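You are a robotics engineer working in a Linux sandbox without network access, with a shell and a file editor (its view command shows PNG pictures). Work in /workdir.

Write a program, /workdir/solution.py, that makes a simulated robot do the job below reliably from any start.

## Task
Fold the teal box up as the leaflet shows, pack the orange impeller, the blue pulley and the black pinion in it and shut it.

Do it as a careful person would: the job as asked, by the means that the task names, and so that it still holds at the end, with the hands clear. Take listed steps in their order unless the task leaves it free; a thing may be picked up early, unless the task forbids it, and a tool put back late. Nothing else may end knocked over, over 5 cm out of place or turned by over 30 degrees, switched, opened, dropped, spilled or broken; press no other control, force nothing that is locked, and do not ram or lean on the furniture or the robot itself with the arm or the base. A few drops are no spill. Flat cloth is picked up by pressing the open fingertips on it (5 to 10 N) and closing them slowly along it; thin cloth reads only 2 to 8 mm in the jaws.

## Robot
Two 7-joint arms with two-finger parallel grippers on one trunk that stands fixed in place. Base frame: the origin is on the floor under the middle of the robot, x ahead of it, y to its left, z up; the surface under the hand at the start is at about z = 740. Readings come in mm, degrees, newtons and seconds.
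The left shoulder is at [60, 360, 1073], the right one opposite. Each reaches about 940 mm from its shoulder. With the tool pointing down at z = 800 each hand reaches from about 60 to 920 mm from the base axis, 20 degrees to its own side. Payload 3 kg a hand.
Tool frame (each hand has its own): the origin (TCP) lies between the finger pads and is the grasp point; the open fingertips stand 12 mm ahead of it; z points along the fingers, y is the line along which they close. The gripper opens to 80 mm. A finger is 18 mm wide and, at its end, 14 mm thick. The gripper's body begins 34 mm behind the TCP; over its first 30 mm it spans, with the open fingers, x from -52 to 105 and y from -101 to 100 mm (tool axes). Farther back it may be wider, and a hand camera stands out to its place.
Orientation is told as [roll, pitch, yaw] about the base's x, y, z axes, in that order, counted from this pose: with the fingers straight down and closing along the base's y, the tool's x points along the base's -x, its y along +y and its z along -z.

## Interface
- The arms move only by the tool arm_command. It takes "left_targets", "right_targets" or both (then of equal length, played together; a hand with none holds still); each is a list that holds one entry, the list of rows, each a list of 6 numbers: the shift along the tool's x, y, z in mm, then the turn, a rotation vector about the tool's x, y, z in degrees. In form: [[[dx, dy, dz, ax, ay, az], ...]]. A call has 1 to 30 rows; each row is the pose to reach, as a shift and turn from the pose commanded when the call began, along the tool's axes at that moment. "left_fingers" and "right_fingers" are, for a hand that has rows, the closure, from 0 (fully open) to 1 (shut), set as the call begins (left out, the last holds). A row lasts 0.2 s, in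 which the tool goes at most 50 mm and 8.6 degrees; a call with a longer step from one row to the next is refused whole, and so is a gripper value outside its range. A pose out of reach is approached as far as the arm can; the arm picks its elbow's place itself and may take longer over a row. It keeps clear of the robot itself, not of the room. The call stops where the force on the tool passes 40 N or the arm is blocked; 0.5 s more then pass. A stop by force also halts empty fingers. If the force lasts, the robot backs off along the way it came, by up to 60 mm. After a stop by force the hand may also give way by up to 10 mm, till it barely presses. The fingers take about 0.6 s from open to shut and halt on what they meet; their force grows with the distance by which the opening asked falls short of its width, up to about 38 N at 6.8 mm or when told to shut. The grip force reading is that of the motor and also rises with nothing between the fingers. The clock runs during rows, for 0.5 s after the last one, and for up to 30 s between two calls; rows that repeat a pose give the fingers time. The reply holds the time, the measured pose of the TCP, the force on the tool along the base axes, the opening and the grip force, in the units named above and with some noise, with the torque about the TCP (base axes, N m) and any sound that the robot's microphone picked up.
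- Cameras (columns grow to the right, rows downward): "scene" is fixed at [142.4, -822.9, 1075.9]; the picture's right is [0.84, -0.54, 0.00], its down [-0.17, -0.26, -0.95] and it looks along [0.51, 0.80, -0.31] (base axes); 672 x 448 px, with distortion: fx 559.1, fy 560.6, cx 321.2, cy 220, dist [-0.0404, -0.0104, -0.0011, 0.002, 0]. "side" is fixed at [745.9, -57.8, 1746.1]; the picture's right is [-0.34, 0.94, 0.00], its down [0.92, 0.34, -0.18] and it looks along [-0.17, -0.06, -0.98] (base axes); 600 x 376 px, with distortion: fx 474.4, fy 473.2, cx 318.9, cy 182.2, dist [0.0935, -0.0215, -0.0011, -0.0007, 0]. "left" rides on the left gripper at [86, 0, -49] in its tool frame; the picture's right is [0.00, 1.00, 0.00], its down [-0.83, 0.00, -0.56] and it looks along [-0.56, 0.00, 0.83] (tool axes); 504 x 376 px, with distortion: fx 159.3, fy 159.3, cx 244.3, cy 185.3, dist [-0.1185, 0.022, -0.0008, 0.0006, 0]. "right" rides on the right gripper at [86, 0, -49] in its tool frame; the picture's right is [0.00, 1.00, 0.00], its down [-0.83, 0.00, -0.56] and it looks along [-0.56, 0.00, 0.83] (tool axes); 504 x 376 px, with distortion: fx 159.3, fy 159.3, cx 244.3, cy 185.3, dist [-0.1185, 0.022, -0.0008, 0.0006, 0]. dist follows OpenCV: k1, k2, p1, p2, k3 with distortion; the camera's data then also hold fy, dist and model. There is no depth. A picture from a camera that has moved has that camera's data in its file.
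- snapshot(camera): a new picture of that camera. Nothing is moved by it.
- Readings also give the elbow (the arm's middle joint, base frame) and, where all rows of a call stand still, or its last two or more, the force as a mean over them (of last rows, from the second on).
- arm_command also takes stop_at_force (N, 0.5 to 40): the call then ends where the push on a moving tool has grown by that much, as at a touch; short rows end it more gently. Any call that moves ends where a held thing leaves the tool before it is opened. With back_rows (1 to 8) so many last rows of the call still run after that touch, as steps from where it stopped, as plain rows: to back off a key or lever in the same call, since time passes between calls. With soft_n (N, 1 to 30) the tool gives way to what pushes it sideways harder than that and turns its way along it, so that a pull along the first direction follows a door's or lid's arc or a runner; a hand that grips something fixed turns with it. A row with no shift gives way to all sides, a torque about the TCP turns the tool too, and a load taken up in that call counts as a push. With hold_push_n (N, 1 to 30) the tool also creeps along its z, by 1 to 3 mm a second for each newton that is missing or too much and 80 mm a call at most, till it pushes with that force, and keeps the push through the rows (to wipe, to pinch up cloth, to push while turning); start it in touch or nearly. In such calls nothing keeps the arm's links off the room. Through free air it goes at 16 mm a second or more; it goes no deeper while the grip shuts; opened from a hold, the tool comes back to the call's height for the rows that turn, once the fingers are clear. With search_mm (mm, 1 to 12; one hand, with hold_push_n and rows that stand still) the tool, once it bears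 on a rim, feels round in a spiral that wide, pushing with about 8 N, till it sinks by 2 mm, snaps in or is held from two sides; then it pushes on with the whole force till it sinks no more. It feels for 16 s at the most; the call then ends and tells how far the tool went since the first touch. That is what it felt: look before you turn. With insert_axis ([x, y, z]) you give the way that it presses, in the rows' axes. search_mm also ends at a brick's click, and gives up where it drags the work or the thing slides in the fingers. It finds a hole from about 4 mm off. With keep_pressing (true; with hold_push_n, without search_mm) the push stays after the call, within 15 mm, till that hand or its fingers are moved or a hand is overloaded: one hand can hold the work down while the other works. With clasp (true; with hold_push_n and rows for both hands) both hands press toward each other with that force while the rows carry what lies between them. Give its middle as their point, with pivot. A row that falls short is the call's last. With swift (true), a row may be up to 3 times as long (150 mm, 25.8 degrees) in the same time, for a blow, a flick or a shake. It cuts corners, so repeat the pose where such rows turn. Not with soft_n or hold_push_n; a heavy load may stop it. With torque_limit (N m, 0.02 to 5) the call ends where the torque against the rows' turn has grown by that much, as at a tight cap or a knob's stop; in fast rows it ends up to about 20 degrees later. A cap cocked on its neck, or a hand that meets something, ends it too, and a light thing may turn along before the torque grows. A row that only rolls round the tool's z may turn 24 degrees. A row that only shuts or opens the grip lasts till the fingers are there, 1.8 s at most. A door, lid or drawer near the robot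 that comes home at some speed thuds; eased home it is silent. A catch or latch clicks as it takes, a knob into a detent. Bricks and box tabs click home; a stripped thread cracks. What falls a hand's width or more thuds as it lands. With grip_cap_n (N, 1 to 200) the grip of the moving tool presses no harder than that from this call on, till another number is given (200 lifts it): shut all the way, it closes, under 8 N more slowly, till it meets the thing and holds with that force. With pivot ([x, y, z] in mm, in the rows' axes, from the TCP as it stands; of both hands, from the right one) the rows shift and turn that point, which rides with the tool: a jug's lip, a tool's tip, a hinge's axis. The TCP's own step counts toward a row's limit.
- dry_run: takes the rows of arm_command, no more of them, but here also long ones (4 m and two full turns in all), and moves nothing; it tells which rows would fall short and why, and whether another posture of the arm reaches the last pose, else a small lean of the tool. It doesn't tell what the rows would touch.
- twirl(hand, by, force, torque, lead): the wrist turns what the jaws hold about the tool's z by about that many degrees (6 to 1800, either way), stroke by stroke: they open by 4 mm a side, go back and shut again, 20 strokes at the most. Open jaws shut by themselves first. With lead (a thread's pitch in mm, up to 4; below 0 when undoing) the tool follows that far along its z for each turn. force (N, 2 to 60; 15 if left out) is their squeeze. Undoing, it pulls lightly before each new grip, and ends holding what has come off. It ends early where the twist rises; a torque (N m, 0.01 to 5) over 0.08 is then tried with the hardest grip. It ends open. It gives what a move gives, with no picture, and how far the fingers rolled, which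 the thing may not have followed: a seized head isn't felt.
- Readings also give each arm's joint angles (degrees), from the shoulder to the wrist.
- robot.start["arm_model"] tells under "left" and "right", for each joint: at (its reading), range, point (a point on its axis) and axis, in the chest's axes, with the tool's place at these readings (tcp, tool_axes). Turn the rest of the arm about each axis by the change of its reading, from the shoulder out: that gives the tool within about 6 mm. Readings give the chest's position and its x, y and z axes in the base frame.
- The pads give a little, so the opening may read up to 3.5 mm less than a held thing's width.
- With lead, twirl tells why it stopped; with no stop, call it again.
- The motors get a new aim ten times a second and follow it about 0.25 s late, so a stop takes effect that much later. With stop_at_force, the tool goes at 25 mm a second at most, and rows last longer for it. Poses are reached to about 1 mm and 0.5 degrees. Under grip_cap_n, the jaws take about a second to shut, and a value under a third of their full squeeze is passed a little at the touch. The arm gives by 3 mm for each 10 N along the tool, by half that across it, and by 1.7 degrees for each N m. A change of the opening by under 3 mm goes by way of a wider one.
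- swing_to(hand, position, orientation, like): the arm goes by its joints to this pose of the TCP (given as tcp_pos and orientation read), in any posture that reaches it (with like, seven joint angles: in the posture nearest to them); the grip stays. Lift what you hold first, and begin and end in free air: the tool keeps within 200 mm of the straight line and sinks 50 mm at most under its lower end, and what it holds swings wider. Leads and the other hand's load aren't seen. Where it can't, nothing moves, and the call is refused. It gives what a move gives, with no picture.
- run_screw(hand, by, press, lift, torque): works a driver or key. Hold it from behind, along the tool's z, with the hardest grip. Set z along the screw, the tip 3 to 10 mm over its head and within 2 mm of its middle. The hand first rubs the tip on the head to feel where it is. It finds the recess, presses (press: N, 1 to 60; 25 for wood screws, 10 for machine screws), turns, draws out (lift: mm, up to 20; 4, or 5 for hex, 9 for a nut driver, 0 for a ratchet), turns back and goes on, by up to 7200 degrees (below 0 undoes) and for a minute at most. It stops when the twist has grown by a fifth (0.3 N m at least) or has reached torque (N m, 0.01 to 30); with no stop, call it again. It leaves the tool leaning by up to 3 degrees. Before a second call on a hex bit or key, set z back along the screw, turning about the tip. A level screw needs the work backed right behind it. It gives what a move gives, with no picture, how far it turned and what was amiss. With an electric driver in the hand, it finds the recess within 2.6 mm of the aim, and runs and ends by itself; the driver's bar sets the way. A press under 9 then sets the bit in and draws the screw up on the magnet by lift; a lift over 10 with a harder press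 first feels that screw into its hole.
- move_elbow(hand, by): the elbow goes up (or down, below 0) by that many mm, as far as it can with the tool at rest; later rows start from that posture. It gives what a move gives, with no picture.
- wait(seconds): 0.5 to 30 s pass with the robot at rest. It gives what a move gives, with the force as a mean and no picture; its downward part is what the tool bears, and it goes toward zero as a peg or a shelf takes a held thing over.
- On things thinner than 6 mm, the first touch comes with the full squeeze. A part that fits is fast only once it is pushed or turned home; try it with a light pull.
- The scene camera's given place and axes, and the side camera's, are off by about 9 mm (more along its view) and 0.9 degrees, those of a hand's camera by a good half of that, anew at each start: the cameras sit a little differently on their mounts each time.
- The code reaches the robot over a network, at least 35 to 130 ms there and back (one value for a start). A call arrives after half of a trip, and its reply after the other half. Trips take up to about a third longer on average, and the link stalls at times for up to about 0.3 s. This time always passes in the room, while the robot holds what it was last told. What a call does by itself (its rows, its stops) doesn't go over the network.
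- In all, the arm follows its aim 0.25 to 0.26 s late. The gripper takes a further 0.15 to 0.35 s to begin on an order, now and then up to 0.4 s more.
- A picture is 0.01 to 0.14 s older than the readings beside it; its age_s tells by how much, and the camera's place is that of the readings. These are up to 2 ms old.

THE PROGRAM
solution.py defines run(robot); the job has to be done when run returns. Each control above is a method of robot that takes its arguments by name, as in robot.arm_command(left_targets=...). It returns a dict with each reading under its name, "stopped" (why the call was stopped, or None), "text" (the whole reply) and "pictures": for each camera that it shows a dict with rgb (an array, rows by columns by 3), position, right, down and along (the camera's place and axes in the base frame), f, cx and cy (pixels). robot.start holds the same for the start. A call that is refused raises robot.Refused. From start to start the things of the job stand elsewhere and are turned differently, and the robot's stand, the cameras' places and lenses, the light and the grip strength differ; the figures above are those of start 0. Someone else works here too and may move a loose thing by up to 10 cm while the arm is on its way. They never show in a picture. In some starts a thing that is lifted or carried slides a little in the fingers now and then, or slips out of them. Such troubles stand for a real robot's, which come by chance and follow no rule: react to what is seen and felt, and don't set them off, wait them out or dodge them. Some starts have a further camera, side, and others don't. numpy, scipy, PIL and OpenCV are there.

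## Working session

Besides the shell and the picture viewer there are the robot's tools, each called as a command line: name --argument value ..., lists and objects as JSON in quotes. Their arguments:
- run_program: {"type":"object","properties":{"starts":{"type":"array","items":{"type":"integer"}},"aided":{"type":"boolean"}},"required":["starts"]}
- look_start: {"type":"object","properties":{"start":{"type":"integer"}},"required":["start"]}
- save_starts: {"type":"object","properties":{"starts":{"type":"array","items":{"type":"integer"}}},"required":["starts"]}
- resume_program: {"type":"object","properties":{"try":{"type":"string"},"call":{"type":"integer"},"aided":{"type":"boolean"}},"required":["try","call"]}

Start 0 reads:
clock: 0.0
left_tcp_pos: [655.6, 222.0, 987.0]
left_orientation: [0.0, 0.0, 0.0]
left_wrist_force: [-0.2, -0.2, 0.3]
left_ft_torque: [-0.01, 0.01, 0.01]
left_finger_gap: 80.2
left_grasp_force: 0.1
left_joint angles: [7.9, 15.8, 5.6, 110.5, -1.9, 53.7, 14.3]
left_elbow: [223.1, 328.8, 1352.1]
right_tcp_pos: [602.0, -310.5, 987.7]
right_orientation: [0.0, 0.0, 0.0]
right_wrist_force: [-0.1, -1.0, -0.3]
right_ft_torque: [-0.04, -0.01, 0.03]
right_finger_gap: 79.8
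right_grasp_force: 0.0
right_joint angles: [3.4, 5.1, 1.8, 125.3, -0.2, 49.7, 5.3]
right_elbow: [171.5, -351.1, 1379.1]
chest position: [0.1, -0.1, 1073.0]
chest axes: [[1.0, 0.0004, 0.0], [-0.0004, 1.0, 0.0], [0.0, 0.0, 1.0]]
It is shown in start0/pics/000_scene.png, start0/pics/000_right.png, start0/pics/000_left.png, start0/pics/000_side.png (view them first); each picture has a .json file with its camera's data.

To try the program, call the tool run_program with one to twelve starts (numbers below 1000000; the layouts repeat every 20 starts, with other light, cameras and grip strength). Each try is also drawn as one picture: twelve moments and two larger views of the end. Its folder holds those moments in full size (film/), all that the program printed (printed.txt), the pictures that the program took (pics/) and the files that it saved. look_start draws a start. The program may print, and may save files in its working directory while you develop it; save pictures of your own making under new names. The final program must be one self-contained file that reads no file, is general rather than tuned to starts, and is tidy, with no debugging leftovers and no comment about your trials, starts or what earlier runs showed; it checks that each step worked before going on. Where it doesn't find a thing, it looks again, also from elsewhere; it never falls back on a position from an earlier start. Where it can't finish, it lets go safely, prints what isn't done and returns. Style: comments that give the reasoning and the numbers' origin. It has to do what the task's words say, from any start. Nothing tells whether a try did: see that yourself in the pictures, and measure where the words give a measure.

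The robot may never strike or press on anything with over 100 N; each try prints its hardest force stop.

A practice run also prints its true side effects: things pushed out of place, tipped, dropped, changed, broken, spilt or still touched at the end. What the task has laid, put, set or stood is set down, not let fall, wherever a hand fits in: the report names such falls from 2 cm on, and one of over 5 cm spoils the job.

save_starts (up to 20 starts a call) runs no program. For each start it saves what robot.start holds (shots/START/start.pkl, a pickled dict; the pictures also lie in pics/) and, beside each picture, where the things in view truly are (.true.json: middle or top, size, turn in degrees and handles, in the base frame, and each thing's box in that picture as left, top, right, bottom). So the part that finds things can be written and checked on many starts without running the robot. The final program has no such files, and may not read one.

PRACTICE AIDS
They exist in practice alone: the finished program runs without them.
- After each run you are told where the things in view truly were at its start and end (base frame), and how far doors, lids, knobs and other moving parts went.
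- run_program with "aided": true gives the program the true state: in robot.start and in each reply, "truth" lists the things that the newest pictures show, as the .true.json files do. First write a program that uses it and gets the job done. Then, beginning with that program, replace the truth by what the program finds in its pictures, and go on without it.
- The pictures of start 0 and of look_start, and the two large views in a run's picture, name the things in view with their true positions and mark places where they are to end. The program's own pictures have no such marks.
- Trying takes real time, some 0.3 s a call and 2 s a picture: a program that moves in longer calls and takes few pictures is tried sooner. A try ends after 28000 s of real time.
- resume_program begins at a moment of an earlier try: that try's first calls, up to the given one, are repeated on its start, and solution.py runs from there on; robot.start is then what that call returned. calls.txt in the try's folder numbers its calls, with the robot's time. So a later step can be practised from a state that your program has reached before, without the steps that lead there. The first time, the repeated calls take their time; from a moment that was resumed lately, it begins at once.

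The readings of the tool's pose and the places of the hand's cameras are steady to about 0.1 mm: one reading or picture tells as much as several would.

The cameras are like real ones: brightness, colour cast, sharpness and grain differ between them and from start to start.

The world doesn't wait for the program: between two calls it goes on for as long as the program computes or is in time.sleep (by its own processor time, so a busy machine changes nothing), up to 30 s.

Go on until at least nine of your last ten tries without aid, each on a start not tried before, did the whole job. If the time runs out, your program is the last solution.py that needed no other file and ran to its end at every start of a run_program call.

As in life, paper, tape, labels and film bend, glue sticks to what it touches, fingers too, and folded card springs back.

```bash
cd /workdir; ls -laR . | head -50; for f in start0/pics/*.json; do echo $f; cat $f; echo; done; nproc; free -g; python3 -c "import cv2, scipy, numpy; print(cv2.__version__, scipy.__version__, numpy.__version__)"
```

```text
.:
total 16
drwxr-xr-x  4 agent agent 4096 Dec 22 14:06 .
drwxr-xr-x 22 root  root  4096 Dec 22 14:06 ..
drwxr-xr-x  2 agent agent 4096 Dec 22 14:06 pics
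drwxr-xr-x  3 agent agent 4096 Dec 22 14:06 start0

./pics:
total 8
drwxr-xr-x 2 agent agent 4096 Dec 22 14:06 .
drwxr-xr-x 4 agent agent 4096 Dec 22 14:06 ..

./start0:
total 12
drwxr-xr-x 3 agent agent 4096 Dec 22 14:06 .
drwxr-xr-x 4 agent agent 4096 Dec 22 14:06 ..
drwxr-xr-x 2 agent agent 4096 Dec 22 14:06 pics

./start0/pics:
total 1244
drwxr-xr-x 2 agent agent   4096 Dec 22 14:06 .
drwxr-xr-x 3 agent agent   4096 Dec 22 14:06 ..
-rw-r--r-- 1 agent agent    268 Jan  1  1970 000_left.json
-rw-r--r-- 1 agent agent 237810 Jan  1  1970 000_left.png
-rw-r--r-- 1 agent agent    269 Jan  1  1970 000_right.json
-rw-r--r-- 1 agent agent 259153 Jan  1  1970 000_right.png
-rw-r--r-- 1 agent agent    275 Jan  1  1970 000_scene.json
-rw-r--r-- 1 agent agent 404398 Jan  1  1970 000_scene.png
-rw-r--r-- 1 agent agent    276 Jan  1  1970 000_side.json
-rw-r--r-- 1 agent agent 338646 Jan  1  1970 000_side.png
start0/pics/000_left.json
{"position": [569.5, 221.9, 1036.3], "right": [-0.0, 1.0, 0.0006], "down": [0.8275, -0.0003, 0.5616], "along": [0.5616, 0.0005, -0.8275], "f": 159.3, "cx": 244.3, "cy": 185.3, "fy": 159.3, "dist": [-0.1185, 0.022, -0.0008, 0.0006, 0], "model": "radial", "age_s": 0.11}
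start0/pics/000_right.json
{"position": [517.1, -310.3, 1037.0], "right": [-0.0002, 1.0, 0.0003], "down": [0.8275, 0.0, 0.5614], "along": [0.5614, 0.0004, -0.8275], "f": 159.3, "cx": 244.3, "cy": 185.3, "fy": 159.3, "dist": [-0.1185, 0.022, -0.0008, 0.0006, 0], "model": "radial", "age_s": 0.122}
start0/pics/000_scene.json
{"position": [142.4, -822.9, 1075.9], "right": [0.8408, -0.5414, 0.0], "down": [-0.1684, -0.2615, -0.9504], "along": [0.5145, 0.7991, -0.311], "f": 559.1, "cx": 321.2, "cy": 220.0, "fy": 560.6, "dist": [-0.0404, -0.0104, -0.0011, 0.002, 0], "model": "radial", "age_s": 0.102}
start0/pics/000_side.json
{"position": [745.9, -57.8, 1746.1], "right": [-0.3431, 0.9393, 0.0], "down": [0.9246, 0.3378, -0.1759], "along": [-0.1652, -0.0604, -0.9844], "f": 474.4, "cx": 318.9, "cy": 182.2, "fy": 473.2, "dist": [0.0935, -0.0215, -0.0011, -0.0007, 0], "model": "radial", "age_s": 0.101}
2
               total        used        free      shared  buff/cache   available
Mem:               3           0           3           0           0           3
Swap:              0           0           0
4.12.0 1.16.1 2.3.5
```

View /workdir/start0/pics/000_scene.png

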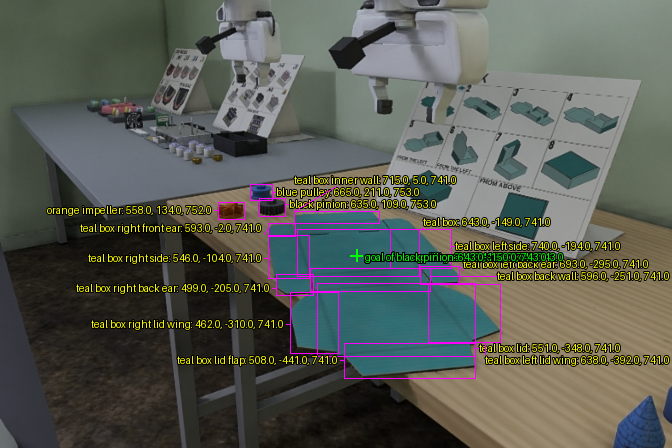

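View /workdir/start0/pics/000_right.png

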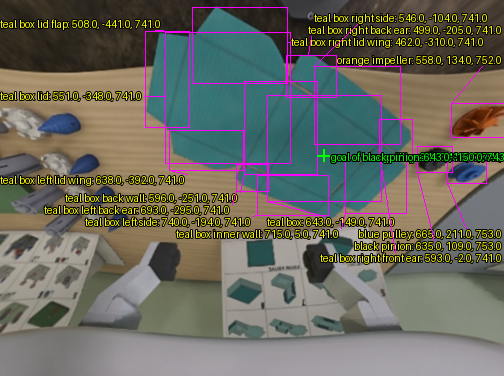

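View /workdir/start0/pics/000_left.png

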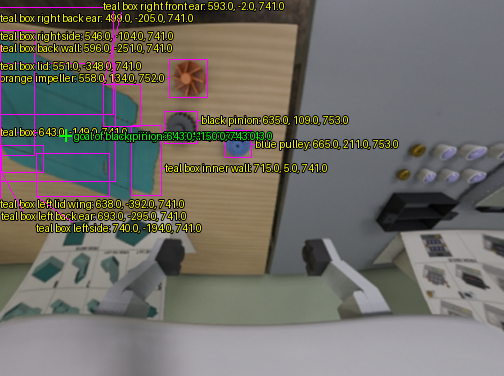

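View /workdir/start0/pics/000_side.png

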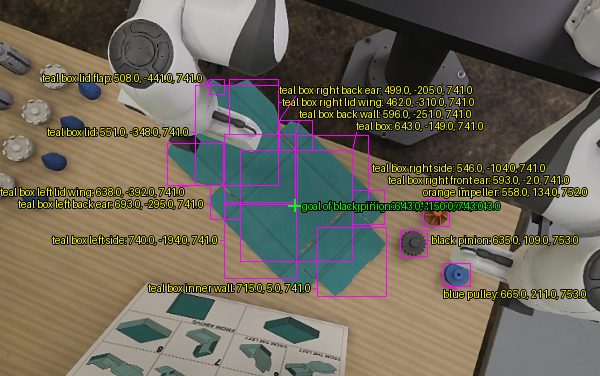

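save_starts --starts '[0,1,2,3,4,5,6,7,8,9,10,11,12,13,14,15,16,17,18,19]'

```text
shots/0: start.pkl, pics/000_scene.true.json, pics/000_right.true.json, pics/000_left.true.json, pics/000_side.true.json
shots/1: start.pkl, pics/000_scene.true.json, pics/000_right.true.json, pics/000_left.true.json, pics/000_side.true.json
shots/2: start.pkl, pics/000_scene.true.json, pics/000_right.true.json, pics/000_left.true.json, pics/000_side.true.json
shots/3: start.pkl, pics/000_scene.true.json, pics/000_right.true.json, pics/000_left.true.json, pics/000_side.true.json
shots/4: start.pkl, pics/000_scene.true.json, pics/000_right.true.json, pics/000_left.true.json, pics/000_side.true.json
shots/5: start.pkl, pics/000_scene.true.json, pics/000_right.true.json, pics/000_left.true.json, pics/000_side.true.json
shots/6: start.pkl, pics/000_scene.true.json, pics/000_right.true.json, pics/000_left.true.json, pics/000_side.true.json
shots/7: start.pkl, pics/000_scene.true.json, pics/000_right.true.json, pics/000_left.true.json, pics/000_side.true.json
shots/8: start.pkl, pics/000_scene.true.json, pics/000_right.true.json, pics/000_left.true.json, pics/000_side.true.json
shots/9: start.pkl, pics/000_scene.true.json, pics/000_right.true.json, pics/000_left.true.json, pics/000_side.true.json
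shots/10: start.pkl, pics/000_scene.true.json, pics/000_right.true.json, pics/000_left.true.json, pics/000_side.true.json
shots/11: start.pkl, pics/000_scene.true.json, pics/000_right.true.json, pics/000_left.true.json, pics/000_side.true.json
shots/12: start.pkl, pics/000_scene.true.json, pics/000_right.true.json, pics/000_left.true.json, pics/000_side.true.json
shots/13: start.pkl, pics/000_scene.true.json, pics/000_right.true.json, pics/000_left.true.json, pics/000_side.true.json
shots/14: start.pkl, pics/000_scene.true.json, pics/000_right.true.json, pics/000_left.true.json, pics/000_side.true.json
shots/15: start.pkl, pics/000_scene.true.json, pics/000_right.true.json, pics/000_left.true.json, pics/000_side.true.json
shots/16: start.pkl, pics/000_scene.true.json, pics/000_right.true.json, pics/000_left.true.json, pics/000_side.true.json
shots/17: start.pkl, pics/000_scene.true.json, pics/000_right.true.json, pics/000_left.true.json, pics/000_side.true.json
shots/18: start.pkl, pics/000_scene.true.json, pics/000_right.true.json, pics/000_left.true.json, pics/000_side.true.json
shots/19: start.pkl, pics/000_scene.true.json, pics/000_right.true.json, pics/000_left.true.json, pics/000_side.true.json
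```

```bash
cd /workdir; ls shots/0 shots/0/pics; cat shots/0/pics/000_scene.true.json; echo; python3 -c "
import pickle
s=pickle.load(open('shots/0/start.pkl','rb'))
for k,v in s.items():
    if k=='pictures':
        for c,p in v.items():
            print(c,{a:(b.shape if hasattr(b,'shape') and b.size>20 else b) for a,b in p.items()})
    else: print(k,repr(v))
"
```

```text
shots/0:
pics
start.pkl

shots/0/pics:
000_left.json
000_left.png
000_left.true.json
000_right.json
000_right.png
000_right.true.json
000_scene.json
000_scene.png
000_scene.true.json
000_side.json
000_side.png
000_side.true.json
{"time_s": 0.0, "things": [{"name": "teal box", "centre": [643.0, -149.0, 741.0], "size": [163.0, 173.0, 3.0], "yaw": 155.0, "tilt": 0, "foot_top_z": [740.0, 743.0], "box": [297, 229, 419, 276]}, {"name": "orange impeller", "centre": [558.0, 134.0, 752.0], "size": [52.0, 52.0, 24.0], "yaw": -69.0, "tilt": 0, "foot_top_z": [740.0, 764.0], "box": [218, 202, 244, 219]}, {"name": "teal box inside", "top": [643.0, -150.0, 743.0], "size": [136.0, 136.0], "yaw": 155.0}, {"name": "blue pulley", "centre": [665.0, 211.0, 753.0], "size": [46.0, 46.0, 27.0], "yaw": 180.0, "tilt": 0, "foot_top_z": [740.0, 767.0], "box": [250, 184, 272, 200]}, {"name": "black pinion", "centre": [635.0, 109.0, 753.0], "size": [52.0, 52.0, 26.0], "yaw": -95.0, "tilt": 0, "foot_top_z": [740.0, 766.0], "box": [259, 198, 285, 216]}, {"name": "teal box back wall", "centre": [596.0, -251.0, 741.0], "moves": "turns", "axis": [-0.91, 0.42, 0.0], "pivot": [607.0, -228.0, 741.0], "now": -0.0, "shut_open": [90.0, 0.0], "box": [310, 268, 430, 291]}, {"name": "teal box lid", "centre": [551.0, -348.0, 741.0], "moves": "turns", "axis": [-0.91, 0.42, 0.0], "pivot": [585.0, -274.0, 741.0], "now": 0.0, "shut_open": [90.0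, 0.0], "box": [317, 283, 475, 356]}, {"name": "teal box left lid wing", "centre": [638.0, -392.0, 741.0], "handles": [[646.0, -409.0, 741.0]], "moves": "turns", "axis": [-0.42, -0.91, 0.0], "pivot": [621.0, -380.0, 741.0], "now": 0.0, "shut_open": [90.0, 0.0], "box": [428, 284, 500, 342]}, {"name": "teal box left back ear", "centre": [693.0, -295.0, 741.0], "handles": [[675.0, -311.0, 741.0]], "moves": "turns", "axis": [-0.91, 0.42, 0.0], "pivot": [706.0, -270.0, 741.0], "now": 0.0, "shut_open": [90.0, 0.0], "box": [420, 266, 459, 284]}, {"name": "teal box right lid wing", "centre": [462.0, -310.0, 741.0], "handles": [[443.0, -315.0, 741.0]], "moves": "turns", "axis": [0.42, 0.91, 0.0], "pivot": [481.0, -316.0, 741.0], "now": 0.0, "shut_open": [90.0, 0.0], "box": [290, 292, 338, 353]}, {"name": "teal box right back ear", "centre": [499.0, -205.0, 741.0], "handles": [[494.0, -227.0, 741.0]], "moves": "turns", "axis": [-0.91, 0.42, 0.0], "pivot": [510.0, -179.0, 741.0], "now": 0.0, "shut_open": [90.0, 0.0], "box": [276, 274, 313, 295]}, {"name": "teal box lid flap", "centre": [508.0, -441.0, 741.0], "handles": [[502.0, -453.0, 741.0]], "moves": "turns", "axis": [-0.91, 0.42, 0.0], "pivot": [517.0, -422.0, 741.0], "now": 0.0, "shut_open": [90.0, 0.0], "box": [344, 343, 475, 378]}, {"name": "teal box left side", "centre": [740.0, -194.0, 741.0], "moves": "turns", "axis": [-0.42, -0.91, 0.0], "pivot": [717.0, -183.0, 741.0], "now": -0.0, "shut_open": [90.0, 0.0], "box": [390, 229, 451, 268]}, {"name": "teal box right side", "centre": [546.0, -104.0, 741.0], "moves": "turns", "axis": [0.42, 0.91, 0.0], "pivot": [569.0, -115.0, 741.0], "now": -0.0, "shut_open": [90.0, 0.0], "box": [268, 235, 309, 278]}, {"name": "teal box inner wall", "centre": [715.0, 5.0, 741.0], "handles":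 [[722.0, 20.0, 741.0]], "moves": "turns", "axis": [0.91, -0.42, 0.0], "pivot": [704.0, -18.0, 741.0], "now": -0.0, "shut_open": [90.0, 0.0], "box": [294, 211, 379, 223]}, {"name": "teal box right front ear", "centre": [593.0, -2.0, 741.0], "handles": [[607.0, 17.0, 741.0]], "moves": "turns", "axis": [0.91, -0.42, 0.0], "pivot": [580.0, -28.0, 741.0], "now": -0.0, "shut_open": [90.0, 0.0], "box": [268, 223, 295, 236]}]}
stopped None
text 'clock: 0.0\nleft_tcp_pos: [655.6, 222.0, 987.0]\nleft_orientation: [0.0, 0.0, 0.0]\nleft_wrist_force: [-0.2, -0.2, 0.3]\nleft_ft_torque: [-0.01, 0.01, 0.01]\nleft_finger_gap: 80.2\nleft_grasp_force: 0.1\nleft_joint angles: [7.9, 15.8, 5.6, 110.5, -1.9, 53.7, 14.3]\nleft_elbow: [223.1, 328.8, 1352.1]\nright_tcp_pos: [602.0, -310.5, 987.7]\nright_orientation: [0.0, 0.0, 0.0]\nright_wrist_force: [-0.1, -1.0, -0.3]\nright_ft_torque: [-0.04, -0.01, 0.03]\nright_finger_gap: 79.8\nright_grasp_force: 0.0\nright_joint angles: [3.4, 5.1, 1.8, 125.3, -0.2, 49.7, 5.3]\nright_elbow: [171.5, -351.1, 1379.1]\nchest position: [0.1, -0.1, 1073.0]\nchest axes: [[1.0, 0.0004, 0.0], [-0.0004, 1.0, 0.0], [0.0, 0.0, 1.0]]'
clock 0.0
left_tcp_pos [655.6, 222.0, 987.0]
left_orientation [0.0, 0.0, 0.0]
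left_wrist_force [-0.2, -0.2, 0.3]
left_ft_torque [-0.01, 0.01, 0.01]
left_finger_gap 80.2
left_grasp_force 0.1
left_joint angles [7.9, 15.8, 5.6, 110.5, -1.9, 53.7, 14.3]
left_elbow [223.1, 328.8, 1352.1]
right_tcp_pos [602.0, -310.5, 987.7]
right_orientation [0.0, 0.0, 0.0]
right_wrist_force [-0.1, -1.0, -0.3]
right_ft_torque [-0.04, -0.01, 0.03]
right_finger_gap 79.8
right_grasp_force 0.0
right_joint angles [3.4, 5.1, 1.8, 125.3, -0.2, 49.7, 5.3]
right_elbow [171.5, -351.1, 1379.1]
chest position [0.1, -0.1, 1073.0]
chest axes [[1.0, 0.0004, 0.0], [-0.0004, 1.0, 0.0], [0.0, 0.0, 1.0]]
scene {'position': array([ 142.4, -822.9, 1075.9]), 'right': array([ 0.8408, -0.5414,  0.    ]), 'down': array([-0.1684, -0.2615, -0.9504]), 'along': array([ 0.5145,  0.7991, -0.311 ]), 'f': 559.1, 'cx': 321.2, 'cy': 220.0, 'fy': 560.6, 'dist': array([-0.0404, -0.0104, -0.0011,  0.002 ,  0.    ]), 'model': 'radial', 'age_s': 0.102, 'rgb': (448, 672, 3)}
right {'position': array([ 517.1, -310.3, 1037. ]), 'right': array([-2.e-04,  1.e+00,  3.e-04]), 'down': array([0.8275, 0.    , 0.5614]), 'along': array([ 5.614e-01,  4.000e-04, -8.275e-01]), 'f': 159.3, 'cx': 244.3, 'cy': 185.3, 'fy': 159.3, 'dist': array([-0.1185,  0.022 , -0.0008,  0.0006,  0.    ]), 'model': 'radial', 'age_s': 0.122, 'rgb': (376, 504, 3)}
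left {'position': array([ 569.5,  221.9, 1036.3]), 'right': array([-0.e+00,  1.e+00,  6.e-04]), 'down': array([ 8.275e-01, -3.000e-04,  5.616e-01]), 'along': array([ 5.616e-01,  5.000e-04, -8.275e-01]), 'f': 159.3, 'cx': 244.3, 'cy': 185.3, 'fy': 159.3, 'dist': array([-0.1185,  0.022 , -0.0008,  0.0006,  0.    ]), 'model': 'radial', 'age_s': 0.11, 'rgb': (376, 504, 3)}
side {'position': array([ 745.9,  -57.8, 1746.1]), 'right': array([-0.3431,  0.9393,  0.    ]), 'down': array([ 0.9246,  0.3378, -0.1759]), 'along': array([-0.1652, -0.0604, -0.9844]), 'f': 474.4, 'cx': 318.9, 'cy': 182.2, 'fy': 473.2, 'dist': array([ 0.0935, -0.0215, -0.0011, -0.0007,  0.    ]), 'model': 'radial', 'age_s': 0.101, 'rgb': (376, 600, 3)}
arm_model {'left': {'at': [7.87, 15.81, 5.55, 110.55, -1.88, 53.72, 14.35], 'range': [[-164.0, 164.0], [-99.0, 99.0], [-164.0, 164.0], [6.0, 174.0], [-164.0, 164.0], [-33.0, 179.0], [-209.0, 119.0]], 'point': [[60.0, 360.0, 0.0], [60.0, 360.0, 0.0], [145.3, 348.2, 304.0], [222.5, 329.5, 281.7], [570.3, 243.4, 121.0], [570.3, 243.4, 121.0], [655.6, 221.7, 14.0]], 'axis': [[0.0, 0.0, -1.0], [0.1369, 0.9906, 0.0], [-0.2699, 0.0373, -0.9622], [0.2285, 0.9732, -0.0264], [-0.7811, 0.1995, 0.5916], [0.2474, 0.9689, 0.0], [-0.0001, 0.0, 1.0]], 'slides': [False, False, False, False, False, False, False], 'tcp': [655.6, 221.7, -86.0], 'tool_axes': [[-1.0, -0.0004, -0.0001], [-0.0004, 1.0, 0.0], [0.0001, 0.0, -1.0]]}, 'right': {'at': [3.38, 5.08, 1.83, 125.27, -0.21, 49.66, 5.32], 'range': [[-164.0, 164.0], [-99.0, 99.0], [-164.0, 164.0], [6.0, 174.0], [-164.0, 164.0], [-33.0, 179.0], [-209.0, 119.0]], 'point': [[60.0, -360.0, 0.0], [60.0, -360.0, 0.0], [87.9, -358.4, 314.8], [169.7, -350.9, 307.5], [514.3, -319.0, 121.7], [514.3, -319.0, 121.7], [602.0, -310.8, 14.7]],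 'axis': [[0.0, 0.0, 1.0], [-0.0589, 0.9983, 0.0], [0.0883, 0.0052, 0.9961], [-0.0907, 0.9959, 0.0028], [0.7589, 0.071, -0.6474], [-0.0931, 0.9957, 0.0], [0.0, 0.0, -1.0]], 'slides': [False, False, False, False, False, False, False], 'tcp': [602.0, -310.8, -85.3], 'tool_axes': [[-1.0, -0.0005, 0.0], [-0.0005, 1.0, 0.0], [0.0, 0.0, -1.0]]}}
```

```bash
cd /workdir; mkdir -p dev/v; python3 -c "
import cv2,numpy as np
a=cv2.imread('shots/0/pics/000_scene.png')
cv2.imwrite('dev/v/a.png',cv2.resize(a[50:280,380:660],None,fx=5,fy=5,interpolation=cv2.INTER_CUBIC))
ims=[cv2.imread(f'shots/{i}/pics/000_scene.png') for i in range(20)]
print([i.shape for i in ims])
ims=[cv2.resize(i,(504,336),interpolation=cv2.INTER_AREA) for i in ims]
cv2.imwrite('dev/v/b.png',np.vstack([np.hstack(ims[i*4:i*4+4]) for i in range(5)]))
"
```

```text
[(448, 672, 3), (448, 672, 3), (448, 672, 3), (448, 672, 3), (448, 672, 3), (448, 672, 3), (448, 672, 3), (448, 672, 3), (448, 672, 3), (448, 672, 3), (448, 672, 3), (448, 672, 3), (448, 672, 3), (448, 672, 3), (448, 672, 3), (448, 672, 3), (448, 672, 3), (448, 672, 3), (448, 672, 3), (448, 672, 3)]
```

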